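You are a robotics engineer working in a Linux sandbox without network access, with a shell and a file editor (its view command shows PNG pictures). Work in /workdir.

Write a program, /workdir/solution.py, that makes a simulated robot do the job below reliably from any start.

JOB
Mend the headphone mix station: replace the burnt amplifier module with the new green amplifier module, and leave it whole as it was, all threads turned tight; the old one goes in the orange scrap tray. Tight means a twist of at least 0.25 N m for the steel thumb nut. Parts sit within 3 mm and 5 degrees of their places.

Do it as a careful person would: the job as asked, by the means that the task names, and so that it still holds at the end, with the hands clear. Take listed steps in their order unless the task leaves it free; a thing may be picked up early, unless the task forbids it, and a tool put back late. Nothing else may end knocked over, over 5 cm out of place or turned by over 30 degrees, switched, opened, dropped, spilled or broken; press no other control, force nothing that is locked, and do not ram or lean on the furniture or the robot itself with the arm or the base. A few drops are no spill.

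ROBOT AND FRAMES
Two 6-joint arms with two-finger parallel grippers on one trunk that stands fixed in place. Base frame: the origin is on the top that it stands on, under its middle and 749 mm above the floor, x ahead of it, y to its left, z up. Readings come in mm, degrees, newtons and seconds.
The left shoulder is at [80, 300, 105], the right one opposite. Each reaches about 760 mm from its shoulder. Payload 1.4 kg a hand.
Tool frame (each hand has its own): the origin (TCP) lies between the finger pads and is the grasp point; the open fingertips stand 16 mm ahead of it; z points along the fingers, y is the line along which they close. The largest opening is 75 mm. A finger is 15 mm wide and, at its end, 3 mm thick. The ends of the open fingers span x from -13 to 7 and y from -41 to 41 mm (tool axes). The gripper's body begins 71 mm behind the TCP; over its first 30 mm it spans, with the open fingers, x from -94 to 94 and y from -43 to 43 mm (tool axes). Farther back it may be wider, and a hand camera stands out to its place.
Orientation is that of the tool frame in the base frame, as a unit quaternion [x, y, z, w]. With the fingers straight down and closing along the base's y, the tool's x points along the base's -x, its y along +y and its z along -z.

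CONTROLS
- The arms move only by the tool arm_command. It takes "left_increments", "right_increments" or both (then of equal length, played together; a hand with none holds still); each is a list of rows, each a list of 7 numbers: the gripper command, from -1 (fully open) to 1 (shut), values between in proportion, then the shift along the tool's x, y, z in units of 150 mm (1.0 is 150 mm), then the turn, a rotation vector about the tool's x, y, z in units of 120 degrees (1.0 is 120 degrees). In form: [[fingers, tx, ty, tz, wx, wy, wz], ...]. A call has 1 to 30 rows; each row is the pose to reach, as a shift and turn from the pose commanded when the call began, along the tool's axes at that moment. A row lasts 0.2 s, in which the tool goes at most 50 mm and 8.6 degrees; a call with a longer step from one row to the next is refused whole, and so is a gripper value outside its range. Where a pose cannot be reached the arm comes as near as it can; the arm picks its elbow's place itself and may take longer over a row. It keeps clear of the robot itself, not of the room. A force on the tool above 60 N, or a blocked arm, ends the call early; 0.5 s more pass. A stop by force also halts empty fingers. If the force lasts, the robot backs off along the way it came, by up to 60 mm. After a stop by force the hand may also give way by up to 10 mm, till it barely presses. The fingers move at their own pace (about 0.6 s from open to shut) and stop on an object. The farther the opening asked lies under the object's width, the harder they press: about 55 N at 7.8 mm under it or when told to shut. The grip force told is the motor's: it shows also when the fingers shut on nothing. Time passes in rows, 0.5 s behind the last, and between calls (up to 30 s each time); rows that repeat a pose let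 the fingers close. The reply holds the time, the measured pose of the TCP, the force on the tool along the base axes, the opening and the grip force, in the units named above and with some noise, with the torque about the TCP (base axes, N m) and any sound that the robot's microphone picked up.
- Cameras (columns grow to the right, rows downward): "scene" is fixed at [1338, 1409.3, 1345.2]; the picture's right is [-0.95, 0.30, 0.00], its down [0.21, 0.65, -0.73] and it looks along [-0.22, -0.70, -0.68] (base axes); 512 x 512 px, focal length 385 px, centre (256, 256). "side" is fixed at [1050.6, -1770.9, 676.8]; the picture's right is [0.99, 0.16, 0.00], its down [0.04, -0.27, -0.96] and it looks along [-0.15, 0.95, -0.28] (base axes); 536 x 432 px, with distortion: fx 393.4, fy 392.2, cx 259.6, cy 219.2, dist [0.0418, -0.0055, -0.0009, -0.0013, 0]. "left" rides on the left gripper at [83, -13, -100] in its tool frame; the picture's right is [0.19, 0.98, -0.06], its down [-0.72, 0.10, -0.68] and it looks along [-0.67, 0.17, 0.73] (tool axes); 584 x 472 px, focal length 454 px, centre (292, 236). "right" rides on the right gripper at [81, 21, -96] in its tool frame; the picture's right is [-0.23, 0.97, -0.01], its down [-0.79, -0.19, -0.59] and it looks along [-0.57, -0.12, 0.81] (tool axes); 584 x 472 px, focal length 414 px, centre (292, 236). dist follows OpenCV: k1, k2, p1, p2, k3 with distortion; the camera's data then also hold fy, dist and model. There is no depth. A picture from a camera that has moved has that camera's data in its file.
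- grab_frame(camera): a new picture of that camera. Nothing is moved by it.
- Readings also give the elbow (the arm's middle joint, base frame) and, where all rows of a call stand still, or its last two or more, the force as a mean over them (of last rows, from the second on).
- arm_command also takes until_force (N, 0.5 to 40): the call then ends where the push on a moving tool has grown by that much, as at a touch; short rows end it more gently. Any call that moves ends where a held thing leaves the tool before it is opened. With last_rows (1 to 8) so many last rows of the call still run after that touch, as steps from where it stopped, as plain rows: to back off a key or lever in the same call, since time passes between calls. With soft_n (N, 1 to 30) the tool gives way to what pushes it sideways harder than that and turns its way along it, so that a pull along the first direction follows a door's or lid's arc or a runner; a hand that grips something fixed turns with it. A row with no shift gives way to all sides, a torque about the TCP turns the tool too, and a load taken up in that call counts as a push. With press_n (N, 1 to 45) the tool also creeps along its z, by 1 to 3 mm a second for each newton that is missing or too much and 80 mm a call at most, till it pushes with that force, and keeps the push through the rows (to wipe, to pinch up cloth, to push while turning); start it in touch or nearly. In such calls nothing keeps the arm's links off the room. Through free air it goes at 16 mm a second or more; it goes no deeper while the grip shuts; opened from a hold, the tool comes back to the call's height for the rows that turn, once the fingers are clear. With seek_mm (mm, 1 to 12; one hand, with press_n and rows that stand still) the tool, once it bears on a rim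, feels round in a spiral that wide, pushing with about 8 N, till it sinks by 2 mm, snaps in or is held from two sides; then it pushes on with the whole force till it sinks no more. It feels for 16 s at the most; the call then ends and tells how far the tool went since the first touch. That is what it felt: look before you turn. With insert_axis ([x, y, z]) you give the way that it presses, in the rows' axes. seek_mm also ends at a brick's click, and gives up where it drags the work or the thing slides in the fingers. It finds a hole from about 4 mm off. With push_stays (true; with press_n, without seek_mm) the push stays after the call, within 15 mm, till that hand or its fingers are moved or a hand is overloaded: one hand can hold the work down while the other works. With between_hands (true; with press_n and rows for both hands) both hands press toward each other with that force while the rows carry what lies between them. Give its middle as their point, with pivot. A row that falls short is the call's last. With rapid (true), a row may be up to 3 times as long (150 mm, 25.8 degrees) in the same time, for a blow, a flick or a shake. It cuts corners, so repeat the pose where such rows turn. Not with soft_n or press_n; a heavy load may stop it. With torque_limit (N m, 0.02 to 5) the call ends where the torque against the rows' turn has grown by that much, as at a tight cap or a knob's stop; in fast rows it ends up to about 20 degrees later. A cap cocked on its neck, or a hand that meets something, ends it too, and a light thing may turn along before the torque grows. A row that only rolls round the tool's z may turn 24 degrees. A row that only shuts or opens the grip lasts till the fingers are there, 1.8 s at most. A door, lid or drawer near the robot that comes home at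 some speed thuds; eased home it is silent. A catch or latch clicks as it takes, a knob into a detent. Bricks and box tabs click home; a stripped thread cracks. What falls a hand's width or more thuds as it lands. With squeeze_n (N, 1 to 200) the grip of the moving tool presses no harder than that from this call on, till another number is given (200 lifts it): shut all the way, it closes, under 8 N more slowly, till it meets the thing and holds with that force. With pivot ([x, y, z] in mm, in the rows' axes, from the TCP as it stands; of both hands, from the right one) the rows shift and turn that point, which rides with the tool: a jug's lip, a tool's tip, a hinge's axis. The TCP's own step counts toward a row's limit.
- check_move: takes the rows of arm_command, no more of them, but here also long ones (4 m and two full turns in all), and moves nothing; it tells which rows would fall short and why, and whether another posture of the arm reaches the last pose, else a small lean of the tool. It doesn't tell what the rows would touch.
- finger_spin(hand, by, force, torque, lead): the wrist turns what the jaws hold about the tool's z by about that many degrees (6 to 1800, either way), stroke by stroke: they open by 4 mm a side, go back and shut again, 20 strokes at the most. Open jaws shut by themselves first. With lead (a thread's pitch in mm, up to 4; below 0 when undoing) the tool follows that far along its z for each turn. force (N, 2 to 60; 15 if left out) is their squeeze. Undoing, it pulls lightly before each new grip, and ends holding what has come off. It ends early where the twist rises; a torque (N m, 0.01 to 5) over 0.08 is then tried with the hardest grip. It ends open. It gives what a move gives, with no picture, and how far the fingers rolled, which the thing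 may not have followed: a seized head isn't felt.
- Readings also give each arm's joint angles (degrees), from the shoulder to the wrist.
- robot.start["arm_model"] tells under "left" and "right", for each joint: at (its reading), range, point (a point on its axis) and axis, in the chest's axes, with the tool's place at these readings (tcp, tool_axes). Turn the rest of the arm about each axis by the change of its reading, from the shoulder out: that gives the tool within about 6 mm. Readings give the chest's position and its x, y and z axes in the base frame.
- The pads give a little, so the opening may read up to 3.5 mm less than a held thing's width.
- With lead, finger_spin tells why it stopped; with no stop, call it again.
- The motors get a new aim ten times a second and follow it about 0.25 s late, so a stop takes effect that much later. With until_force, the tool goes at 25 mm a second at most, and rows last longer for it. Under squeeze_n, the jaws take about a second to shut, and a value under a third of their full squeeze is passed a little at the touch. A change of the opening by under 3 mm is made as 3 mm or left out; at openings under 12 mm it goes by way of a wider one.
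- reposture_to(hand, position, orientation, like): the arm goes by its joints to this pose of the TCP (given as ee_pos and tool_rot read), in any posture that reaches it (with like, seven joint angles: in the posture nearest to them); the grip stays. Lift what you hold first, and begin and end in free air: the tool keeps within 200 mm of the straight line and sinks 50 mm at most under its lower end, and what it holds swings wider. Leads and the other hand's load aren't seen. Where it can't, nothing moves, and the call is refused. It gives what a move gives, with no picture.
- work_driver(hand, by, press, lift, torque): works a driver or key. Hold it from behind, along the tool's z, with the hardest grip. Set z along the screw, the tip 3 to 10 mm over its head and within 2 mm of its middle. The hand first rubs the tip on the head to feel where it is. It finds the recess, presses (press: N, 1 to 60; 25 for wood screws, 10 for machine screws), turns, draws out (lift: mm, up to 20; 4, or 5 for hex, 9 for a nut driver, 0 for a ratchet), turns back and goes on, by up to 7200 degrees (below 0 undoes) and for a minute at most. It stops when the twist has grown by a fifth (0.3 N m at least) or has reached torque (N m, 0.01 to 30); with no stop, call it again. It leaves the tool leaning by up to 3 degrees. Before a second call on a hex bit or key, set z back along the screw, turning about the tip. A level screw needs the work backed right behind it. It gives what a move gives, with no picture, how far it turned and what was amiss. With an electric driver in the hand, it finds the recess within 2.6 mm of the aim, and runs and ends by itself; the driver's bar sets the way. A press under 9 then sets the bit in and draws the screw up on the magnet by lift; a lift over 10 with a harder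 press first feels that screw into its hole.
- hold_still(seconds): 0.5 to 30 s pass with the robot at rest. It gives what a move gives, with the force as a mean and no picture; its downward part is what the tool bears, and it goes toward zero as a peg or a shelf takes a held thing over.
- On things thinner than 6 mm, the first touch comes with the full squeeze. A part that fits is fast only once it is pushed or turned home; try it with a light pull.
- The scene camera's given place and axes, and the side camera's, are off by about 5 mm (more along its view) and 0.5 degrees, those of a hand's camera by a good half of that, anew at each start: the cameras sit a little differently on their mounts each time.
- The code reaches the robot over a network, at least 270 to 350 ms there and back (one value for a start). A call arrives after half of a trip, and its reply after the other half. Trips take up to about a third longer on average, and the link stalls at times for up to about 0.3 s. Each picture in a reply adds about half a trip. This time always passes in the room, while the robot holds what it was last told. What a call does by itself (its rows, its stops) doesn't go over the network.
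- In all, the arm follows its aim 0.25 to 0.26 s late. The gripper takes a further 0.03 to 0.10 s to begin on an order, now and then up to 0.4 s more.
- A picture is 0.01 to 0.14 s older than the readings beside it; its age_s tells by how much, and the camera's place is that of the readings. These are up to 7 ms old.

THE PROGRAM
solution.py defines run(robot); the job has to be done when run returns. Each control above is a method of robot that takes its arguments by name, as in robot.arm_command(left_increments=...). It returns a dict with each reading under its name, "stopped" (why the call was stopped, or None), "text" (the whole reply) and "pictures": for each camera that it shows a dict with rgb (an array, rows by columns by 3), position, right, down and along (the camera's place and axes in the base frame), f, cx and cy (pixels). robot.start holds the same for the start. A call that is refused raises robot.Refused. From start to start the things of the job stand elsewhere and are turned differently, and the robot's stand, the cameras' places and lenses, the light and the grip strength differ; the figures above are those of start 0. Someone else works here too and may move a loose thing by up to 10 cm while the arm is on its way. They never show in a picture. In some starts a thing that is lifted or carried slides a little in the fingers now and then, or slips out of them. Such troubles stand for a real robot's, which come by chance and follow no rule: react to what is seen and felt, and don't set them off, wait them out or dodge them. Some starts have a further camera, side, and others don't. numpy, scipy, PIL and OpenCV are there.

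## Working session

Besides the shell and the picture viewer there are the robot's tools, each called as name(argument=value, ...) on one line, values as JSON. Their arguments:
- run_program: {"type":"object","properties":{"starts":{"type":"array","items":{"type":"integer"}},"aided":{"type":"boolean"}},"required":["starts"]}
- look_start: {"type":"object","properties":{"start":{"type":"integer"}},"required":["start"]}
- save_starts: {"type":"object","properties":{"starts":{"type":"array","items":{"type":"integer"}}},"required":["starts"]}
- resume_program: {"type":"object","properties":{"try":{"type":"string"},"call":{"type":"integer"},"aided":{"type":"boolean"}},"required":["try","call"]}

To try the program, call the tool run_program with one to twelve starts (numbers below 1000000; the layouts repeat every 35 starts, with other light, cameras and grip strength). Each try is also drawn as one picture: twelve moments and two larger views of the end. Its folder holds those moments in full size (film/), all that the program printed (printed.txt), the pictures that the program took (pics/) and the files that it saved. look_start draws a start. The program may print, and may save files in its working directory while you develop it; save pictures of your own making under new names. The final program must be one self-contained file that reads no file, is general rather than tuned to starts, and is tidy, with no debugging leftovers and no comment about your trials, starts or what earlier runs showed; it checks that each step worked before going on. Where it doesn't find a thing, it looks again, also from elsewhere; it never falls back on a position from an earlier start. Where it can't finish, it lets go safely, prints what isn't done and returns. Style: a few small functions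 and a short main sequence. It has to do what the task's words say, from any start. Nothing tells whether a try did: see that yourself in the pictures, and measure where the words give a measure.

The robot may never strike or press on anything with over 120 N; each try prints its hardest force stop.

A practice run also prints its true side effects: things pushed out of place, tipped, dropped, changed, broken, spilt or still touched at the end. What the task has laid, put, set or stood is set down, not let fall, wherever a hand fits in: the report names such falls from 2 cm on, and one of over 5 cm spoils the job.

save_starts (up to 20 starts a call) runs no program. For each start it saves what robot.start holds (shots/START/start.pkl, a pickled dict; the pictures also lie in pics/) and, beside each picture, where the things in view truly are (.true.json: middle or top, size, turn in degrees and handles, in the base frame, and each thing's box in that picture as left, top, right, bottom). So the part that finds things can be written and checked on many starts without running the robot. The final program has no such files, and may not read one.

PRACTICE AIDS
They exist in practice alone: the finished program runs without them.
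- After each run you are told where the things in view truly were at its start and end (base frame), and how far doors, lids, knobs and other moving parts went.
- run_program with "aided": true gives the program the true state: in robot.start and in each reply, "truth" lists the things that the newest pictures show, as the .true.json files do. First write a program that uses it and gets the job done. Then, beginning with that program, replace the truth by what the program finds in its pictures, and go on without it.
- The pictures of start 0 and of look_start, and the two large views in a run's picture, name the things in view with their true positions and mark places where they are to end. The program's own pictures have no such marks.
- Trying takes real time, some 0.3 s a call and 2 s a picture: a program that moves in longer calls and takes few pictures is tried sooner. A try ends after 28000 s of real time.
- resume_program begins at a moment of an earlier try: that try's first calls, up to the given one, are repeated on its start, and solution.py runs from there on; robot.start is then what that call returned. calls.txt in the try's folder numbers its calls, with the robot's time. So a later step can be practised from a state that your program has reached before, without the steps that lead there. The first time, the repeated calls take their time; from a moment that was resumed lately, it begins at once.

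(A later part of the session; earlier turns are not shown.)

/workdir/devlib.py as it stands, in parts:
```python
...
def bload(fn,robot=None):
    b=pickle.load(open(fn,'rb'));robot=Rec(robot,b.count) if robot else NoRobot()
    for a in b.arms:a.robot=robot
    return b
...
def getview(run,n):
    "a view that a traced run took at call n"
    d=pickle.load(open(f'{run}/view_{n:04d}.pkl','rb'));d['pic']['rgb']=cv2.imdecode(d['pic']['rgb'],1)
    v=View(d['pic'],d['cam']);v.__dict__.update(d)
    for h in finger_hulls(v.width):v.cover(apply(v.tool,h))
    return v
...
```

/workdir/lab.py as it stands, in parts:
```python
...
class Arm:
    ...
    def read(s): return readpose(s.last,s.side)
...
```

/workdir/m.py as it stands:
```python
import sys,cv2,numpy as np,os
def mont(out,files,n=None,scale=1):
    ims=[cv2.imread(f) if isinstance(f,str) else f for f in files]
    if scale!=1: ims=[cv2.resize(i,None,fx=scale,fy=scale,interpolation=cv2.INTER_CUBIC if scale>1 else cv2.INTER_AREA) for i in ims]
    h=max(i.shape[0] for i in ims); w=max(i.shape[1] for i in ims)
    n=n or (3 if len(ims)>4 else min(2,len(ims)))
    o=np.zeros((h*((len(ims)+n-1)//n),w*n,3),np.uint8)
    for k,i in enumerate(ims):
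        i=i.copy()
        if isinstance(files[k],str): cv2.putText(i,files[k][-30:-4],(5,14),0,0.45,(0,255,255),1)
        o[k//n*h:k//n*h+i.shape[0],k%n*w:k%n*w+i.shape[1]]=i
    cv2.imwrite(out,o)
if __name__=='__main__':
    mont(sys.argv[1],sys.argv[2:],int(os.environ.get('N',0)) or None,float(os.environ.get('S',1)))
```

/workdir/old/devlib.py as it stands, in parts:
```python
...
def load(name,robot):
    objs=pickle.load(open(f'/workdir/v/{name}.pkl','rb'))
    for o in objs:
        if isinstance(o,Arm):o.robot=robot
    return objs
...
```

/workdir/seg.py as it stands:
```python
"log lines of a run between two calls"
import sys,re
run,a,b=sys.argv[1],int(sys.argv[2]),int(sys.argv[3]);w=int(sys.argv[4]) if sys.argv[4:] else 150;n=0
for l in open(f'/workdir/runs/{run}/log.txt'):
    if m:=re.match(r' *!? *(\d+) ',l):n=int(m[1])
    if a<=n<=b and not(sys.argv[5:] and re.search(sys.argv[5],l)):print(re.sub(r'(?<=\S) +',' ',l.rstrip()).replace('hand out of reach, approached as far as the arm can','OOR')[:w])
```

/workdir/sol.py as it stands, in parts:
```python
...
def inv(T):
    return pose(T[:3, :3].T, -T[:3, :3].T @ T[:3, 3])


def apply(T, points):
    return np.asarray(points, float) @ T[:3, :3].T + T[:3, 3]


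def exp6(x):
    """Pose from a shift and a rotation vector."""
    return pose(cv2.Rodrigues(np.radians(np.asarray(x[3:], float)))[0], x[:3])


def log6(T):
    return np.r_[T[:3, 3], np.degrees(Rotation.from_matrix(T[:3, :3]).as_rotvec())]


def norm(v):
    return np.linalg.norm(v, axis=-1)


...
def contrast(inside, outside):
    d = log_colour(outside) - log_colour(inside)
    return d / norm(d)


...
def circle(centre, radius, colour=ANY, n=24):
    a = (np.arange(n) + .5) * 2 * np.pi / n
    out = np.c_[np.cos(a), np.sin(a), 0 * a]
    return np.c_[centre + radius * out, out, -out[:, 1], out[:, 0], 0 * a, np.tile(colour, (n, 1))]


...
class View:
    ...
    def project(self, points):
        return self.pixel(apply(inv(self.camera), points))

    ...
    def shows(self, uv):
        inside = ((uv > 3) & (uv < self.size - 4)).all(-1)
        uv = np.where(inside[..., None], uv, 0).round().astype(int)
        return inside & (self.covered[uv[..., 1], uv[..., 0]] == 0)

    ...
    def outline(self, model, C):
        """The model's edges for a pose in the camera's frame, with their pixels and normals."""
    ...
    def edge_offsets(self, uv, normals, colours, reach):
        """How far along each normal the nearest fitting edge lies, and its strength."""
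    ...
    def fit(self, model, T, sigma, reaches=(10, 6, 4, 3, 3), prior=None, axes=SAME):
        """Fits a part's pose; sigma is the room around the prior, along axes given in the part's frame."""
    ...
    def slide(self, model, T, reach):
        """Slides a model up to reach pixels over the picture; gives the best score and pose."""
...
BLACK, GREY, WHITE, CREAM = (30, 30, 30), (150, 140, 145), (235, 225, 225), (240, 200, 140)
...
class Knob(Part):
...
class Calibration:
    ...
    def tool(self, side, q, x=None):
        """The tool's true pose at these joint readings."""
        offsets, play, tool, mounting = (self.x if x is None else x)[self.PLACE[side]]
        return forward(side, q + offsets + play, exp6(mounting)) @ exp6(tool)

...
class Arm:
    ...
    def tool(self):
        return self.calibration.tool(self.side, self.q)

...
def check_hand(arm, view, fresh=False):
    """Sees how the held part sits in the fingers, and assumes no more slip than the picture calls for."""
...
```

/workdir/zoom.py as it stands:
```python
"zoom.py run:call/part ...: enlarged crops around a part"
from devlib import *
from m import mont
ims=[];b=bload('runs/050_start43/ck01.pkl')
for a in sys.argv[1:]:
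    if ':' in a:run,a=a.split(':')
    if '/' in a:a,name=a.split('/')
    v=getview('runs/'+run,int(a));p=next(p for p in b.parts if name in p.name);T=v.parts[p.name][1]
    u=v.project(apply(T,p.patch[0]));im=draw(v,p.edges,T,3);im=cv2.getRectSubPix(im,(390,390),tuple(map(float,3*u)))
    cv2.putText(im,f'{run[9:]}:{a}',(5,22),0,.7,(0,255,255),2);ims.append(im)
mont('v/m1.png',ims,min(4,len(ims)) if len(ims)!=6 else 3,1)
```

```bash
cd /workdir && cat src/e_arm.py | sed -n 150,305p; python seg.py 051_start57 1056 1150 125 'check_hand|track|locate' | head -90
```

```text
    def learn_lag(self, legs, moved):
        """Learns from how far each joint has stopped behind its command."""
        behind = np.abs(self.command - self.q - self.sag(self.q)).max()
        self.adrift = behind > 2.4
        if behind > 4:
            raise Trouble(f"the {self.side} arm is held up")
        self.lag_spread[:, 0, 0] += 2e-4 * np.abs(legs).sum(0).max() + 1e-3
        self.lag_spread[:, 1, 1] += 2e-4
        way = np.sign(np.where(self.stuck | (len(legs) > 1), legs[-1] * (np.abs(legs[-1]) > .04), moved))
        for k in np.flatnonzero(way):
            h, P = np.array([1, way[k]]), self.lag_spread[k]
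            surprise = (self.command - self.q - self.sag(self.q))[k] - way[k] * self.lag[k, 1]
            if not self.stuck[k] or surprise * way[k] > 0:
                gain = P @ h / (h @ P @ h + .14 ** 2)
                self.lag[k] += gain * surprise
                self.lag_spread[k] = P - np.outer(gain, h @ P)
        self.lag = self.lag.clip((-1.8, .05), (1.8, 2))

    def straight(self, T, pace=12, free=True):
        """Moves the tool along a straight line."""
        start = self.tool
        step = log6(inv(start) @ T)
        shares = np.linspace(0, 1, int(max(norm(step[:3]) / 25, norm(step[3:]) / 8)) + 2)[1:]
        waypoints = self.joints(np.array([start @ exp6(share * step) for share in shares]))
        if self.slack(waypoints, elbow=17).min() < -1.5:
            raise OutOfReach(f"the {self.side} arm cannot reach")
        self.follow(waypoints, pace, free)

    def miss(self, T):
        """How far the tool is from a pose; height and angles count less than level distance."""
        off = (self.tool - T)[:3, 3]
        return max(norm(off[:2]), .5 * abs(off[2]), .7 * norm(log6(inv(self.tool) @ T)[3:]))

    def nudge(self, off, tolerance):
        """Turns the joints that are off by more than matters, if any; one that has stuck is led further than before."""
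        if not np.isfinite(off).all():
            raise OutOfReach(f"the {self.side} arm cannot reach")
        off = off * (np.abs(off) * np.maximum(np.radians(1000 * norm(jacobian(self.side, self.q))), 1) > tolerance)
        if off.any():
            self.follow([self.q + off], lead=self.stuck * (self.command - self.q - self.sag(self.q)))
        return off.any()

    def settle(self, T, tolerance):
        for _ in range(5):
            if self.miss(T) > tolerance:
                self.nudge(self.joints(T) - self.q, .35 * tolerance)

    def dip(self, depth):
        """The turn of the shoulder alone that lowers the tool this far."""
        return np.eye(6)[1] * np.degrees(-depth / 1000 / jacobian(self.side, self.q)[1, 2])

    def trim(self, T, tolerance):
        """Corrects the wrist, if need be, so that a dip brings the held part to a pose."""
        held = self.tool @ inv(self.grasp)
        J = jacobian(self.side, self.q, inv(self.grasp)[:3, 3])[[1, 3, 4]]
        _, pitch, swing = np.degrees(np.linalg.solve(1000 * J.T, (T - held)[:3, 3]))
        return self.nudge(np.array([0, 0, 0, pitch, swing, yaw_of(inv(self.tool) @ T @ self.grasp)]), tolerance)

    def grip(self, *openings):
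        """Moves the fingers to these openings in turn."""
        self.call([[1 - opening / 37.5] + [0] * 6 for opening in openings], self.command, openings[-1])

    def relax(self):
        """Takes the force out of the arm, where it is."""
        self.send([self.q + self.lag[:, 0]])

    def rise(self, height, free=True):
        """Lifts the tool by this much, or by as much as is in reach."""
        for share in (1, .7, .4):
            with contextlib.suppress(OutOfReach):
                return self.straight(shift(z=share * height) @ self.tool, free=free)

    def push(self, newtons, q, *load, **options):
        """Eases into the push that bend describes, with the arm at the posture q."""
        bend = self.bend(newtons, q, *load, **options)
        goal = q + self.lag[:, 0] + bend + np.clip(bend, -self.lag[:, 1], self.lag[:, 1])
        rows = int(np.abs((goal - self.command) * STIFFNESS).max() / 130) + 1
        return self.send(np.linspace(self.command, goal, rows + 1)[1:])

    def view(self, picture):
        view = View(picture, self.tool @ self.mount)
        for hull in finger_hulls(self.width):
            view.cover(apply(self.tool, hull))
        return view

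    def look(self):
        picture = self.robot.grab_frame(camera=self.side)["pictures"][self.side]
        read = camera_pose(picture) @ inv(self.given_mount)
        if norm((read - forward(self.side, self.q))[:3, 3]) > 1:
            self.note_posture(inverse(self.side, read))
        return self.view(picture)

    def find_camera(self, views):
        """Finds the camera's true place on the hand from the outlines of the fingers."""
        model, matches = finger_edges(self.width), []
        for view in [View(view.picture, self.given_mount) for view in views]:
            matches.append(view.fit(model, view.slide(model, SAME, 24)[1], [3, 3, 3, .05, .05, .05], (10, 8, 5, 3, 3), SAME))
        best = sorted(matches, key=lambda match: match.share)[-3:]
        self.mount = shift(*-np.median([match.T[:3, 3] for match in best], 0)) @ self.given_mount


# Spheres (x, y, z, radius) that fill a finger, the hand and the links down to the shoulder.
FINGER = np.array([(x, y, z, r) for z, y, r, xs in (
    (12.5, 1, 3.3, (-4, 3.5)), (4, 2, 3.5, (-10, -3, 3.5)), (-5, 3, 4, (-16, -6, 3)), (-15, 4, 5, (-23, -10, 2)),
    (-28, 7, 8, (-31, -16, 0)), (-46, 11, 12, (-48, -27, -5)), (-60, 13, 14, (-76, -50, -28, -6))) for x in xs])
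HAND = np.array([(x, y, -84, 17) for x in (-78, -45, -10) for y in (-28, 0, 28)]
                + [(-44, 0, z, 31) for z in (-112, -140, -166)] + [(x, 0, -105, 17) for x in (-5, 22, 48)])
LINK_SPHERES = {3: np.array([(-67, 0, 84, 35), (-67, 0, 54, 35), (0, 0, 26, 45)]),
                2: np.array([(-53, 0, 245, 50), (-56, 0, 180, 38), (-56, 0, 125, 40), (-35, 0, 65, 58), (0, 0, 5, 60)]),
                1: np.array([(0, 0, 205, 46), (0, 0, 150, 46), (0, 0, 90, 46), (0, 0, 35, 48), (0, 0, -20, 56)])}


def spheres(arm, q, width=None, true=True):
    """Centres and radii of the spheres that fill the arm, for one posture or many.

    With a width the hand is empty and that far open; else it is as now, with what it holds.
    They lie where the arm truly is, or else where the robot's own collision guard takes it to be.
    """
    laden, width = width is None, arm.width if width is None else width
    F = frames(arm.side, q + true * arm.calibration.offsets(arm.side), arm.calibration.mounting(arm.side) if true else SAME)
    groups = [(F[6], (FINGER + (0, width / 2, 0, 0)) * (1, s, 1, 1)) for s in (-1, 1)]
    groups += [(F[6], np.vstack([HAND, [*(arm.mount[:3, 3] + (-3, 0, -8)), 26]]))]
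    for low, high in arm.part.solids[:1] if arm.part and laden else ():
        points = grid(*[np.linspace(a, b, int((b - a) / 32) + 2) for a, b in zip(low, high)]).T
        groups.append((F[6], np.c_[apply(inv(arm.grasp), points), np.full(len(points), 2)]))
    groups += [(F[k], balls) for k, balls in LINK_SPHERES.items()]
    centres = [balls[:, :3] @ np.swapaxes(T[..., :3, :3], -1, -2) + T[..., None, :3, 3] for T, balls in groups]
    return np.concatenate(centres, -2), np.concatenate([balls[:, 3] for _, balls in groups])


def sparse(centres, radii):
    """Enough of an arm's spheres to keep it off the other arm."""
    some = np.r_[0:2 * len(FINGER):3, 2 * len(FINGER):len(radii)]
    return centres[..., some, :], radii[some]


def gap_to_boxes(centres, radii, boxes):
    """Least distance from the spheres to boxes (pose of the middle, half sizes)."""
    gap = np.full(centres.shape[:-2], 999.)
    for T, half in boxes:
        outside = np.abs(apply(inv(T), centres)) - half
        gap = np.minimum(gap, (norm(np.maximum(outside, 0)) + np.minimum(outside.max(-1), 0) - radii).min(-1))
    return gap


def gap_to_spheres(centres, radii, others, other_radii):
    square = (centres ** 2).sum(-1)[..., None] + (others ** 2).sum(-1)[..., None, :] - 2 * centres @ np.swapaxes(others, -1, -2)
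    return (np.sqrt(np.maximum(square, 0)) - radii[:, None] - other_radii).min((-1, -2))


def gap_to_itself(centres, radii):
    """Least distance of the hand from its own upper arm."""
    return gap_to_spheres(centres[..., :-13, :], radii[:-13], centres[..., -5:, :], radii[-5:])


  1061 pick_up white knob = right
 1061 fetch white knob = right
 1061 t1802 > enter right 22
   1064 sight right 0.85/339 [ 0.96 1.81 0.06 0.3 -0.11 0.13] moved [0.07 0.1 0.03]
   1066 sight right 0.83/310 [ 0.42 -1.24 0.42 -0.16 -0.22 -0.08] moved [-0.03 -0.09 -0.01]
   1067 trim right (416.2 -124.1 51.6 y48.4 t0.0) 0.29 = True [ 0.46 -0.48 5.38 -0.55 -0.49 0.21]
   1068 sight right 0.82/306 [-0.14 -0.04 -0.31 -0.07 0.03 0.05] moved [-0.04 0.02 0.01]
   1068 trim right (416.1 -124.1 51.6 y48.4 t0.0) 0.31 = False [ 0.55 -0.49 5.67 -0.53 -0.53 0.18]
  1069 touch_down right 0 <function seat_in_view at 0x7f = (416.1 -124.1 37.2 y48.4 t0.0) F[-3.5 -1.2 0.7] w20.1 seat[-0.75 0
  1070 push right 22 [19.66 27.66 84.77 65.32 -3.22 90.71] = F[ 1.7 -0.3 26.5] w20.1 seat[-3.94 -0.05 5.31 0.03 1.29 0.41]
  1071 push right 0 [19.66 27.66 84.77 65.32 -3.22 90.71] = F[4.3 0.9 6.4] w20.1 seat[-0.46 -0.9 11.04 0.06 0.08 0.16]
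   1072 sight right 0.80/278 [ 0.19 0.35 -0.24 -0.13 -0.03 -0.05] moved [-0.03 0.14 -0.02]
  1072 learn_from_miss right =
   1074 sight right 0.85/323 [-0.06 0.28 0.74 -0. -0.01 0.06] moved [ 0.04 -0. 0.02]
   1076 sight right 0.83/309 [ 1.25 -0.22 0.02 -0.12 -0.25 0.11] moved [0.06 0.03 0.01]
   1077 trim right (416.1 -123.9 51.6 y48.4 t0.0) 0.29 = True [-0.67 -0.34 5.52 -0.17 -0.45 0.01]
   1078 sight right 0.82/308 [-0.65 -0.03 -0.42 0.07 0.1 -0.05] moved [-0.09 0. -0.01]
   1079 trim right (416.0 -124.0 51.6 y48.4 t0.0) 0.31 = True [ 0.53 -0.45 6. -0.27 -0.68 0.07]
   1080 sight right 0.82/306 [ 0.1 0.04 -0.15 0.05 -0.02 0. ] moved [0.02 0. 0. ]
   1080 trim right (416.0 -124.0 51.6 y48.4 t0.0) 0.33 = False [ 0.44 -0.48 6.11 -0.29 -0.67 0.06]
  1081 touch_down right 1 <function seat_in_view at 0x7f = (416.0 -124.0 37.2 y48.4 t0.0) F[0. 0. 1.5] w20.1 seat[-1.23 -0.1 
  1082 push right 22 [19.63 27.63 84.68 65.54 -3.41 91.32] = F[ 1.5 0.9 27.7] w20.1 seat[-4.52 -0.64 4.57 0.05 0.89 0.22]
  1083 push right 0 [19.63 27.63 84.68 65.54 -3.41 91.32] = F[-1.7 -1. 1.1] w20.1 seat[-1.07 -0.92 10.1 0.14 -0.14 0.15]
   1084 sight right 0.80/277 [-0.32 -0.85 -0.39 -0.03 0. -0.14] moved [-0.09 -0.08 -0.02]
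  1084 learn_from_miss right =
   1086 sight right 0.85/323 [ 0.43 0.77 0.83 0.01 -0.04 0.08] moved [0.13 0.06 0.01]
   1088 sight right 0.83/309 [ 0.05 -0.09 0.05 0.01 -0.1 0. ] moved [-0.07 -0.01 0. ]
   1089 trim right (416.6 -124.5 51.6 y48.4 t0.0) 0.29 = True [-0.91 0.08 5.46 -0.18 -0.35 -0.04]
   1090 sight right 0.84/312 [-0.3 -0.33 -0.13 0.02 0.09 -0.05] moved [ 0.01 -0.07 -0. ]
   1091 trim right (416.7 -124.6 51.6 y48.4 t0.0) 0.31 = True [ 1.04 -0.96 5.79 -0.33 -0.85 -0.08]
   1092 sight right 0.83/309 [ 0.21 -0.44 -0.08 0.04 -0.08 -0.09] moved [-0.01 -0.07 -0.02]
   1092 trim right (416.8 -124.6 51.6 y48.4 t0.0) 0.33 = False [ 0.9 -0.43 5.77 -0.31 -0.79 -0.01]
  1093 touch_down right 2 <function seat_in_view at 0x7f = (416.8 -124.6 37.2 y48.4 t0.0) F[-3. -0.4 -0.3] w19.9 seat[ 0.49 -
  1094 push right 22 [19.55 27.59 84.7 65.19 -3.32 91.42] = F[-0.8 0.3 23.7] w19.9 seat[-3.85 0.1 3.6 0.21 1.13 0.05]
  1095 push right 0 [19.55 27.59 84.7 65.19 -3.32 91.42] = F[-0.4 -1. 2.9] w19.9 seat[ 0.35 -0.97 10.19 0.13 -0.26 0.03]
   1096 sight right 0.80/279 [ 0.13 -0.24 -0.36 -0.09 -0.07 0.05] moved [-0.07 0.01 0.01]
  1096 learn_from_miss right =
   1098 sight right 0.84/320 [0.2 1.02 0.74 0.06 0.01 0.08] moved [0.12 0.1 0.01]
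   1100 sight right 0.82/302 [ 0.8 0.18 -0.1 -0.06 -0.17 0.12] moved [0.02 0.08 0.02]
   1101 trim right (415.8 -122.8 51.6 y48.4 t0.0) 0.29 = True [ 0.04 -0.71 5.07 0.17 -0.63 -0.19]
   1102 sight right 0.83/301 [-0.49 0.09 0.24 0.08 0. -0.03] moved [-0.1 -0.01 0. ]
   1103 trim right (415.7 -122.9 51.6 y48.4 t0.0) 0.31 = True [ 0.54 -0.51 4.99 0.26 -0.7 -0.2 ]
   1104 sight right 0.83/300 [-0.14 0.03 0.05 0.07 -0.01 -0.04] moved [-0.03 -0.01 -0.01]
   1104 trim right (415.7 -122.9 51.6 y48.4 t0.0) 0.33 = False [ 0.68 -0.49 4.99 0.23 -0.7 -0.17]
  1105 touch_down right 3 <function seat_in_view at 0x7f = (415.7 -122.9 37.2 y48.4 t0.0) F[-1. 0.3 0.5] w19.9 seat[ 0.58 0.5
  1106 push right 22 [19.64 27.75 84.5 65.59 -3.81 91.52] = F[ 1.3 0.6 26.5] w20.1 seat[-3.13 0.53 4.03 0.61 1.2 -0.02]
  1107 push right 0 [19.64 27.75 84.5 65.59 -3.81 91.52] = F[ 0.9 -0.2 3.5] w19.9 seat[0.81 1.12 9.97 0.68 0.01 0.04]
   1108 sight right 0.82/279 [ 0.48 0.08 -0.7 -0.05 -0.04 0.07] moved [0.02 0.08 0.01]
  1108 learn_from_miss right =
   1110 sight right 0.84/320 [ 0.13 -0.28 0.76 -0.17 -0.04 0.01] moved [ 0.06 -0. 0. ]
   1112 sight right 0.81/299 [-0.24 -1.59 -0.07 -0.1 -0.08 -0.15] moved [-0.15 -0.28 -0.01]
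   1114 sight right 0.83/303 [-0.33 -0.33 -0.1 0.04 0. -0.03] moved [-0.09 -0.1 -0. ]
   1115 trim right (415.3 -125.5 51.6 y48.4 t0.0) 0.31 = True [ 0.77 1.12 4.58 -0.37 -0.71 0.11]
   1116 sight right 0.81/298 [ 0.15 0.37 0.15 0.02 -0.02 -0.04] moved [ 0.03 0.07 -0.02]
   1117 trim right (415.3 -125.5 51.6 y48.4 t0.0) 0.33 = True [-0.15 -0.24 4.02 -0.7 -0.46 0.19]
   1118 sight right 0.82/304 [-0.19 -0.1 -0.06 -0. 0.05 0.06] moved [-0.02 -0.06 0.02]
   1119 trim right (415.3 -125.5 51.6 y48.4 t0.0) 0.35 = True [ 0.86 0.07 4.29 -0.69 -0.68 0.12]
   1120 sight right 0.82/305 [ 0.35 0.63 0.07 0.11 -0.05 -0.01] moved [ 0.06 0.09 -0.01]
   1120 trim right (415.3 -125.4 51.6 y48.4 t0.0) 0.37 = False [ 0.55 -0.53 4.22 -0.77 -0.63 0.11]
  1121 touch_down right 4 <function seat_in_view at 0x7f = (415.3 -125.4 37.2 y48.4 t0.0) F[-3.5 -1.2 0.3] w19.9 seat[-1.81 -
  1122 push right 22 [19.67 26.67 85.93 64.46 -2.78 91.32] = F[-1.6 0.8 25.2] w19.9 seat[-6.5 0.45 3.39 -0.56 0.76 0.31]
  1123 push right 0 [19.67 26.67 85.93 64.46 -2.78 91.32] = F[-1.5 -0.8 3.3] w19.9 seat[-1.95 -0.29 9.77 -0.63 -0.63 0.14]
   1124 sight right 0.81/282 [ 0.18 0.05 -0.65 -0.02 -0.05 0.01] moved [-0.05 0.05 -0.01]
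  1124 learn_from_miss right =
   1126 sight right 0.85/330 [-0.74 0.11 -0.43 0.2 0.13 -0.12] moved [-0.08 -0.05 -0.03]
   1128 sight right 0.84/316 [ 1.26 0.69 0.11 -0.01 -0.15 0.09] moved [0.2 0.18 0.01]
   1129 trim right (417.5 -123.7 51.6 y48.4 t0.0) 0.29 = True [ 1.84 -2.14 8.2 -0.65 -1.25 -0.01]
   1130 sight right 0.83/310 [ 0.12 -0.48 0.44 -0.06 -0.14 0. ] moved [-0.06 -0.08 0.01]
   1131 trim right (417.5 -123.8 51.6 y48.4 t0.0) 0.31 = True [ 1.32 -0.38 7.42 -0.39 -1.01 0.09]
   1132 sight right 0.83/311 [0.01 0.46 0.05 0.07 0.03 0.1 ] moved [0.04 0.05 0.03]
   1133 trim right (417.5 -123.7 51.6 y48.4 t0.0) 0.33 = True [ 1.08 -1.52 7.74 -0.52 -1.04 -0.04]
   1134 sight right 0.84/314 [-0.13 -0.53 0.25 -0.06 -0. -0.03] moved [-0.02 -0.1 -0. ]
   1135 trim right (417.5 -123.7 51.6 y48.4 t0.0) 0.35 = True [-0.31 0.09 7.19 -0.3 -0.69 0.04]
   1136 sight right 0.84/311 [-0.19 0.2 0.08 -0.02 0.04 0.05] moved [-0.01 0.04 0.01]
   1137 trim right (417.5 -123.7 51.6 y48.4 t0.0) 0.37 = True [ 0.51 -0.72 7.07 -0.4 -0.88 -0.01]
   1138 sight right 0.84/311 [ 0.02 -0.16 -0.15 -0.04 0. -0.01] moved [-0. -0. -0.]
   1138 trim right (417.5 -123.7 51.6 y48.4 t0.0) 0.39 = False [ 0.5 -0.55 7.19 -0.37 -0.88 -0. ]
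  1139 touch_down right 5 <function seat_in_view at 0x7f = (417.5 -123.7 37.2 y48.4 t0.0) F[-0.9 -0.4 1.7] w19.9 seat[ 1.07 -
  1140 push right 22 [19.58 27.53 84.81 64.96 -3.48 91.32] = F[ 0.9 -0.1 27. ] w19.9 seat[-3.62 -1.74 4.41 -0.03 0.91 0.13]
  1141 push right 0 [19.58 27.53 84.81 64.96 -3.48 91.32] = F[1.7 0.4 5.4] w19.9 seat[ 0.29 -1.19 10.28 0.12 -0.44 0.03]
   1142 sight right 0.81/280 [ 0.46 0.07 -0.32 -0.05 -0.13 -0.04] moved [-0.02 0.1 -0.02]
  1142 learn_from_miss right =
   1144 sight right 0.84/321 [-0.26 0.53 0.15 0.05 0.13 0.13] moved [0.07 0.04 0.04]
   1146 sight right 0.82/301 [ 1.13 0.31 0.46 -0.03 -0.25 0.05] moved [0.09 0.13 0. ]
   1147 trim right (414.2 -123.0 51.6 y48.4 t0.0) 0.29 = True [ 0.94 -0.89 5.72 -0.03 -0.74 0.02]
   1148 sight right 0.81/298 [-0.47 -0.29 -0.34 0.08 0.06 -0.1 ] moved [-0.07 -0.06 -0.02]
   1149 trim right (414.2 -123.2 51.6 y48.4 t0.0) 0.31 = True [-1.38 0.98 5.5 0.18 -0.2 0.13]
   1150 sight right 0.82/292 [-0.29 -0.06 0.04 -0.04 0.06 0.02] moved [-0.02 -0.01 0.01]
```

```bash
cd /workdir && python seg.py 051_start57 1046 1185 190 'sight|trim|learn' | grep -v "push right 22" | sed 's/<function seat_in_view at 0x7f//; s/M0\.\([0-9/]*\) (.*) \[/M\1 [/' | awk '!/check_hand/ || (NR<14) || (++k%3==0)' | cut -c1-150; python zoom.py 051_start57:1068/white 1072 1080 1084 1138 1142
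```

```text
  1046 seat_error blue knob (387.9 -155.9 37.4 y48.3 t0.1) = 0.15 -1.72 3.34 0.29
 1046 sits_right right blue knob 3 3.50 = True
== 18 put the white knob back
1046 t1783 > push_home white knob
 1046 t1783 > fetch white knob
  1046 t1783 > pick_up white knob
   1046 plan_pick white knob = right (0.0 0.0 21.5 y0.0 t180.0)
   1046 t1783 > take right white knob (0.0 0.0 21.5 y0.0 t180.0)
     1050 track white knob (314.3 -467.6 -5.0 y62.4 t0.5) = M0.89/79 (315.9 -469.1 -6.5 y62.2 t3.1)
    1050 locate white knob = True (315.9 -469.1 -6.5 y62.2 t3.1)
     1054 track white knob (315.9 -469.1 -6.5 y62.2 t3.1) = M0.77/66 (317.1 -469.6 -8.7 y64.0 t3.8)
     1054 detect_near white knob (315.9 -469.1 -6.5 y62.2 t3.1) = M0.86/74 (315.9 -466.8 -6.4 y62.6 t1.3)
    1054 locate white knob = True (315.9 -466.8 -6.4 y62.6 t1.3)
  1061 pick_up white knob = right
 1061 fetch white knob = right
 1061 t1802 > enter right 22
   1064 check_hand right = M91/39 [ 1.94 2.47 23.74 3.53 0.2 -120.55] w20.1
  1069 touch_down right 0  = (416.1 -124.1 37.2 y48.4 t0.0) F[-3.5 -1.2 0.7] w20.1 seat[-0.75 0.37 10.71 0.19 0.74 0.2 ]
  1071 push right 0 [19.66 27.66 84.77 65.32 -3.22 90.71] = F[4.3 0.9 6.4] w20.1 seat[-0.46 -0.9 11.04 0.06 0.08 0.16]
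   1072 check_hand right = M95/41 [ 2.3 2.86 24.54 3.4 0.21 -121.02] w20.1
   1078 check_hand right = M98/42 [ 2.3 2.86 24.54 3.4 0.21 -121.02] w20.1
  1081 touch_down right 1  = (416.0 -124.0 37.2 y48.4 t0.0) F[0. 0. 1.5] w20.1 seat[-1.23 -0.1 10.45 0.48 0.68 -0.02]
  1083 push right 0 [19.63 27.63 84.68 65.54 -3.41 91.32] = F[-1.7 -1. 1.1] w20.1 seat[-1.07 -0.92 10.1 0.14 -0.14 0.15]
   1086 check_hand right = M98/42 [ 2.3 2.86 24.54 3.4 0.21 -121.02] w20.1
   1092 check_hand right = M98/41 [ 2.3 2.86 24.54 3.4 0.21 -121.02] w19.9
  1093 touch_down right 2  = (416.8 -124.6 37.2 y48.4 t0.0) F[-3. -0.4 -0.3] w19.9 seat[ 0.49 -0.57 10.7 0.25 0.35 -0.03]
  1095 push right 0 [19.55 27.59 84.7 65.19 -3.32 91.42] = F[-0.4 -1. 2.9] w19.9 seat[ 0.35 -0.97 10.19 0.13 -0.26 0.03]
   1100 check_hand right = M98/41 [ 2.3 2.86 24.54 3.4 0.21 -121.02] w19.9
  1105 touch_down right 3  = (415.7 -122.9 37.2 y48.4 t0.0) F[-1. 0.3 0.5] w19.9 seat[ 0.58 0.56 10.6 0.75 0.44 -0.19]
  1107 push right 0 [19.64 27.75 84.5 65.59 -3.81 91.52] = F[ 0.9 -0.2 3.5] w19.9 seat[0.81 1.12 9.97 0.68 0.01 0.04]
   1108 check_hand right = M98/41 [ 2.3 2.86 24.54 3.4 0.21 -121.02] w19.9
   1114 check_hand right = M98/41 [ 2.3 2.86 24.54 3.4 0.21 -121.02] w19.9
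   1120 check_hand right = M98/41 [ 2.3 2.86 24.54 3.4 0.21 -121.02] w19.9
  1121 touch_down right 4  = (415.3 -125.4 37.2 y48.4 t0.0) F[-3.5 -1.2 0.3] w19.9 seat[-1.81 -0.34 12.31 -0.42 0.25 0.15]
  1123 push right 0 [19.67 26.67 85.93 64.46 -2.78 91.32] = F[-1.5 -0.8 3.3] w19.9 seat[-1.95 -0.29 9.77 -0.63 -0.63 0.14]
   1128 check_hand right = M98/41 [ 2.3 2.86 24.54 3.4 0.21 -121.02] w19.9
   1134 check_hand right = M98/41 [ 2.3 2.86 24.54 3.4 0.21 -121.02] w19.9
  1139 touch_down right 5  = (417.5 -123.7 37.2 y48.4 t0.0) F[-0.9 -0.4 1.7] w19.9 seat[ 1.07 -0.71 13.68 0.3 0.12 -0.02]
  1141 push right 0 [19.58 27.53 84.81 64.96 -3.48 91.32] = F[1.7 0.4 5.4] w19.9 seat[ 0.29 -1.19 10.28 0.12 -0.44 0.03]
   1142 check_hand right = M98/41 [ 2.3 2.86 24.54 3.4 0.21 -121.02] w19.9
   1148 check_hand right = M98/41 [ 2.3 2.86 24.54 3.4 0.21 -121.02] w19.9
   1154 check_hand right = M98/41 [ 2.3 2.86 24.54 3.4 0.21 -121.02] w19.9
  1155 touch_down right 6  = (414.2 -123.1 37.2 y48.4 t0.0) F[ 0.4 -0.3 0.3] w19.9 seat[-0.84 1.04 13.04 0.27 0.22 -0.36]
  1157 push right 0 [19.8 26.93 85.65 64.77 -3.39 91.82] = F[2.9 0.7 5.4] w19.9 seat[-1.04 1.03 10.07 -0.11 -0.29 -0.22]
   1162 check_hand right = M98/41 [ 2.3 2.86 24.54 3.4 0.21 -121.02] w19.9
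   1168 check_hand right = M98/41 [ 2.3 2.86 24.54 3.4 0.21 -121.02] w19.9
  1169 touch_down right 7  = (416.7 -126.2 37.1 y48.4 t0.0) F[-1.5 0. -0.1] w19.9 seat[-1.04 -1.54 12.57 -0.38 0.41 0.08]
   ! 1170 ['heard: snap']
  1171 push right 0 [19.51 27.12 85.32 64.81 -2.69 91.32] = F[3.8 2.2 1.7] w19.9 seat[-2.2 -3.05 -2.43 -0.54 0.98 -0.18]
 1171 enter right 22 = [19.51 27.12 85.32 64.81 -2.69 91.32] cpu8
 1171 t1930 > let_go right
  1176 seat_error white knob (415.8 -124.7 37.5 y48.4 t0.1) = 1.06 -0.89 2.77 0.32
 1176 sits_right right white knob 3 3.50 = True
```

View /workdir/v/m1.png

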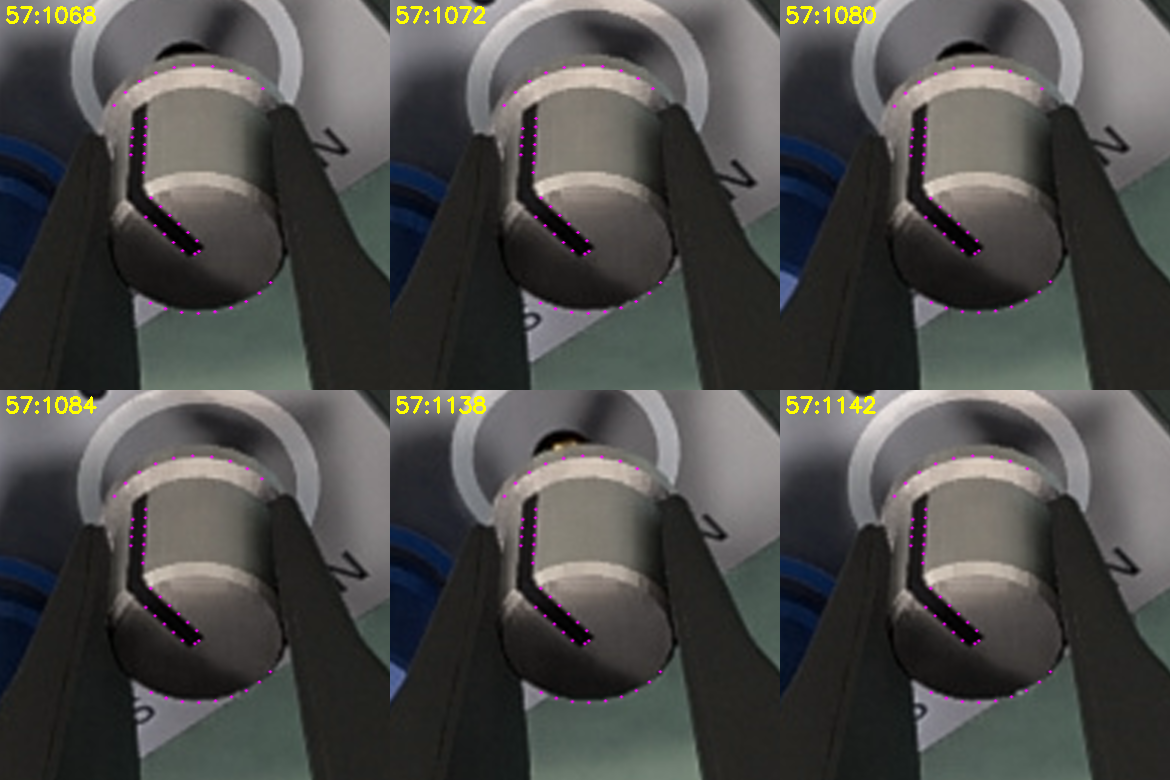

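```bash
cd /workdir && cat > wk.py <<'E'
"collects views of seated knobs with the true pose from the station in the same picture"
from devlib import *
import glob,random
random.seed(0);b=bload('runs/051_start57/ck01.pkl');out=[]
for run in sorted(glob.glob('runs/04[3-9]_*')+glob.glob('runs/05*')):
    fs=glob.glob(run+'/view_*.pkl');random.shuffle(fs);cnt=0
    for f in fs:
        d=pickle.load(open(f,'rb'));n=int(f[-8:-4])
        if n<130 or not d['parts']['white knob'][0] or not d['parts']['faceplate'][0]:continue
        held=d['held']=='white knob'
        if not held and (cnt>=5 or d['held']):continue
        v=getview(run,n)
        for p in b.parts:p.seated=d['parts'][p.name][0]
        k=b.knobs[4];T=d['S']@k.home
        if not held and (not v.shows(v.project(apply(T,k.corners))).all() or norm((v.camera-T)[:3,3])>220):continue
        m=v.fit(b.plate.edges,v.slide(b.plate.edges,d['S'],21)[1],[10,10,10,5,5,5],(12,8,6,4,3,3))
        if m.share<.7:continue
        cnt+=not held;out.append((run,n,held,m.T@k.home))
pickle.dump(out,open('wk.pkl','wb'));print(len(out),sum(o[2] for o in out))
E
OMP_NUM_THREADS=1 python wk.py
cat > x.py <<'E'
from devlib import *
from m import mont
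D=pickle.load(open('wk.pkl','rb'));ims=[]
for run,n,held,T in [d for d in D if d[2]][-24:]:
    v=getview(run,n);u,w=v.project(apply(T,np.array([0,0,11.]))).astype(int)
    ims.append(cv2.resize(v.rgb[w-55:w+55,u-55:u+55,::-1],None,fx=2,fy=2,interpolation=cv2.INTER_CUBIC))
mont('v/m1.png',ims,6,1)
E
python x.py
```

```text
79 17
```

View /workdir/v/m1.png

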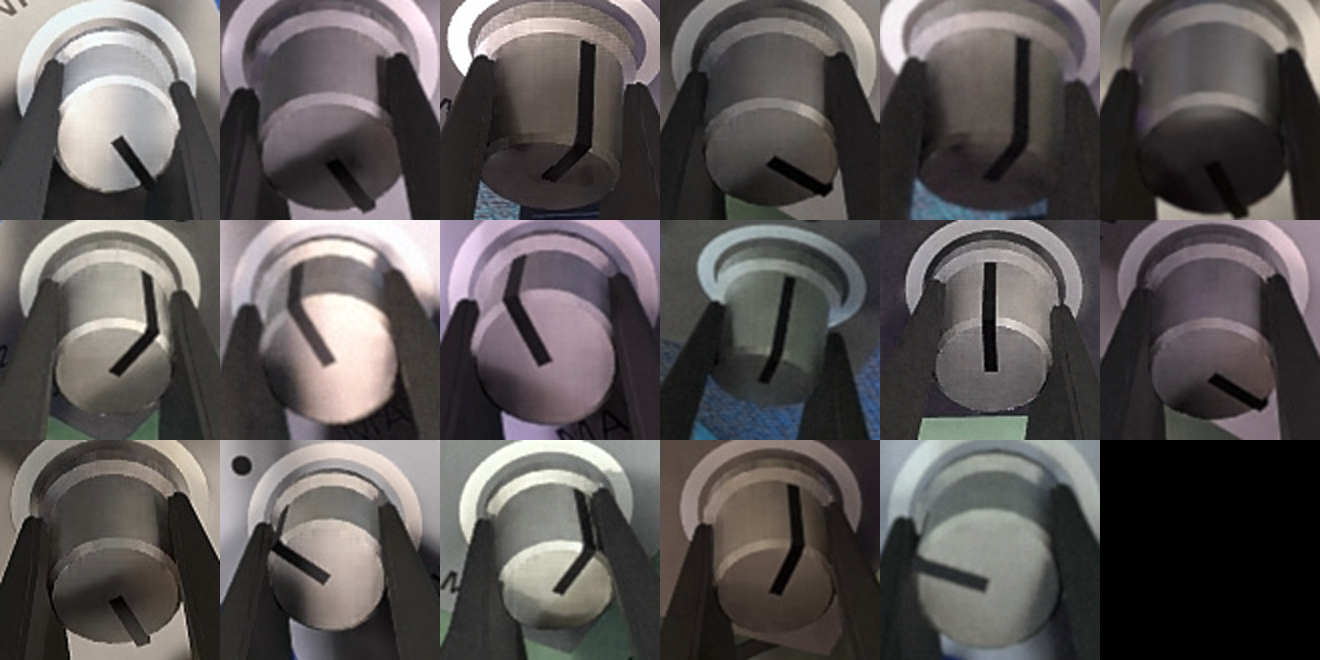

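```bash
cd /workdir && cat > x.py <<'E'
from devlib import *
D=pickle.load(open('wk.pkl','rb'));b=bload('runs/051_start57/ck01.pkl');k=b.knobs[4]
old=Knob.edges
def creases(eye,p=(12.35,2,10.4,3.5,10.4,21.1)):
    out=[]
    for (r,z),s in zip(np.reshape(p,(3,2)),(1,-1,1)):
        ring=circle((0,0,z),r,s*contrast(WHITE,GREY),32)
        out.append(ring[(ring[:,3:6]@eye)>.5*norm(eye[:2])+r])
    return out
V=[(getview(r,n),h,T) for r,n,h,T in D]
for held in (1,0):
  offs=[[],[],[]]
  for v,h,T in V:
    if h!=held:continue
    for i in range(3):
        if not len(creases((inv(T)@v.camera)[:3,3])[i]):continue
        e,uv,nr=v.outline(lambda eye:creases(eye)[i],inv(v.camera)@T);s=v.shows(uv)
        if s.sum()>2:
            o,st=v.edge_offsets(uv[s],nr[s],e[s,9:],4);offs[i].append((np.median(o),np.median(st)))
  for o in offs:print(held,np.percentile(o,(10,25,50,75,90),axis=0).T.tolist().__repr__()[:0],np.percentile(o,(10,25,50,75,90),axis=0).T.ravel())
E
OMP_NUM_THREADS=1 python x.py
```

```text
1  [-2.3  -1.75 -1.31 -1.12 -0.78  0.24  0.27  0.33  0.34  0.43]
1  [-1.71 -1.27 -1.18 -0.8  -0.62  0.16  0.2   0.23  0.3   0.36]
1  [-0.49 -0.35  0.02  0.31  0.53  0.03  0.14  0.22  0.28  0.32]
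0  [-1.92 -1.35 -0.98 -0.4   1.72  0.17  0.24  0.32  0.38  0.46]
0  [-1.79 -1.21 -0.83 -0.52  0.08  0.11  0.17  0.23  0.33  0.37]
0  [-1.43 -0.12  0.14  0.37  0.57  0.02  0.15  0.23  0.29  0.36]
```

```bash
cd /workdir && cat > wk2.py <<'E'
from devlib import *
import glob
b=bload('runs/051_start57/ck01.pkl');out=[]
for run in sorted(glob.glob('runs/04[3-9]_*')+glob.glob('runs/05*')):
    for f in sorted(glob.glob(run+'/view_*.pkl')):
        d=pickle.load(open(f,'rb'));n=int(f[-8:-4])
        if not d['held'] or 'knob' not in d['held'] or not d['parts'][d['held']][0] or n>450:continue
        v=getview(run,n)
        for p in b.parts:p.seated=d['parts'][p.name][0]
        i=[k.name for k in b.knobs].index(d['held'])
        m=v.fit(b.plate.edges,v.slide(b.plate.edges,d['S'],21)[1],[10,10,10,5,5,5],(12,8,6,4,3,3))
        if m.share>.7:out.append((run,n,i,m.T@b.knobs[i].home))
pickle.dump(out,open('wk2.pkl','wb'));print(len(out))
E
OMP_NUM_THREADS=1 python wk2.py
cat > x.py <<'E'
from devlib import *
import types
D=pickle.load(open('wk2.pkl','rb'));b=bload('runs/051_start57/ck01.pkl')
old=Knob.edges
def new(self,eye):
    e=[old(self,eye)]
    for (r,z),s in zip(((12.35,2.5),(10.4,4),(10.4,21.1)),(1,-1,1)):
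        ring=circle((0,0,z),r,s*contrast(WHITE,GREY),32)
        e.append(ring[(ring[:,3:6]@eye)>.5*norm(eye[:2])+r])
    return np.vstack(e)
V=[(getview(r,n),i,T) for r,n,i,T in D]
for name,f in (('old',old),('new',new)):
  Knob.edges=f;rng=np.random.default_rng(0);E={}
  for v,i,T in V:
    cov=v.covered.copy()
    for rep in range(3):
        v.covered=cov.copy()
        g=inv(T@exp6(rng.normal(0,[1.5,1.5,2,1,1,3])))@v.tool
        arm=types.SimpleNamespace(holds=True,tool=v.tool,grasp=g,part=b.knobs[i])
        m=check_hand(arm,v,True)
        e=log6(inv(T)@v.tool@inv(arm.grasp));e[:3]=(inv(v.tool)@T)[:3,:3]@e[:3]
        E.setdefault(i,[]).append(np.r_[e,m.share])
  for i in sorted(E):print(name,i,np.mean(E[i],0),np.std(E[i],0),np.min(E[i],0)[-1].round(2))
E
OMP_NUM_THREADS=1 python x.py
```

```text
85
old 0 [-0.46 -0.29  0.46 -0.06  0.03  0.24  0.92] [1.33 0.73 1.42 2.32 1.29 1.67 0.13] 0.3
old 1 [-0.42 -0.09  0.58 -0.1  -0.02  0.11  0.9 ] [1.34 0.64 1.69 0.86 0.5  1.77 0.14] 0.42
old 2 [ 0.17  0.08 -0.15  0.44  0.   -0.04  0.9 ] [1.83 0.85 2.19 0.97 0.65 1.35 0.18] 0.31
old 3 [-0.18 -0.01  0.4   0.31 -0.11 -0.08  0.92] [0.58 0.54 1.23 0.96 0.72 1.62 0.13] 0.34
old 4 [ 0.66 -0.34 -1.21 -0.15  0.62  0.33  0.83] [3.51 0.95 3.24 2.77 2.11 2.78 0.17] 0.38
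new 0 [ 1.77  0.06 -2.22 -0.57  0.81 -1.    0.37] [5.68 1.85 7.9  1.99 3.26 4.11 0.22] 0.0
new 1 [-0.    0.15  0.32 -0.27 -0.07  0.29  0.33] [1.22 1.39 2.08 1.04 1.05 2.79 0.23] 0.0
new 2 [ 0.33  0.38 -0.09 -0.01 -0.04  0.16  0.38] [1.38 1.46 1.93 0.99 0.88 3.14 0.14] 0.0
new 3 [ 0.04 -0.09  0.18 -0.29  0.13 -0.04  0.36] [1.52 1.46 1.98 1.08 1.   2.79 0.16] 0.0
new 4 [-0.24 -0.2  -0.31 -0.09 -0.06  0.1   0.49] [1.59 1.55 1.78 0.91 0.95 3.26 0.19] 0.0
```

```bash
cd /workdir && python - <<'E'
s=open('x.py').read()
s=s.replace("        E.setdefault(i,[])","        v.covered=cov.copy()\n        E.setdefault(i,[])")
s=s.replace("np.min(E[i],0)[-1].round(2))","np.percentile(np.array(E[i])[:,-1],(0,10)),(norm(np.array(E[i])[:,:2])>1.5).sum())")
open('x.py','w').write(s)
E
OMP_NUM_THREADS=1 python x.py
```

```text
old 0 [-0.46 -0.29  0.46 -0.06  0.03  0.24  0.92] [1.33 0.73 1.42 2.32 1.29 1.67 0.13] [0.3  0.79] 6
old 1 [-0.42 -0.09  0.58 -0.1  -0.02  0.11  0.9 ] [1.34 0.64 1.69 0.86 0.5  1.77 0.14] [0.42 0.6 ] 6
old 2 [ 0.17  0.08 -0.15  0.44  0.   -0.04  0.9 ] [1.83 0.85 2.19 0.97 0.65 1.35 0.18] [0.31 0.58] 6
old 3 [-0.18 -0.01  0.4   0.31 -0.11 -0.08  0.92] [0.58 0.54 1.23 0.96 0.72 1.62 0.13] [0.34 0.83] 2
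old 4 [ 0.66 -0.34 -1.21 -0.15  0.62  0.33  0.83] [3.51 0.95 3.24 2.77 2.11 2.78 0.17] [0.38 0.56] 32
new 0 [-0.49 -0.39  0.64  0.05 -0.12  0.34  0.84] [1.   0.82 1.63 0.84 0.53 1.42 0.14] [0.35 0.61] 8
new 1 [-0.28 -0.1   0.34 -0.05 -0.16 -0.12  0.91] [0.59 0.55 0.9  0.5  0.76 2.54 0.16] [0.29 0.75] 4
new 2 [-0.25 -0.08  0.26  0.09 -0.16  0.05  0.94] [0.49 0.14 0.79 0.34 0.43 0.95 0.06] [0.62 0.88] 1
new 3 [-0.31 -0.02  0.25  0.04 -0.17 -0.01  0.95] [0.45 0.15 0.8  0.46 0.34 1.26 0.04] [0.81 0.92] 0
new 4 [ 0.03 -0.01 -0.26  0.05 -0.17  0.12  0.84] [1.16 0.71 1.44 1.4  0.59 1.63 0.16] [0.25 0.67] 9
```

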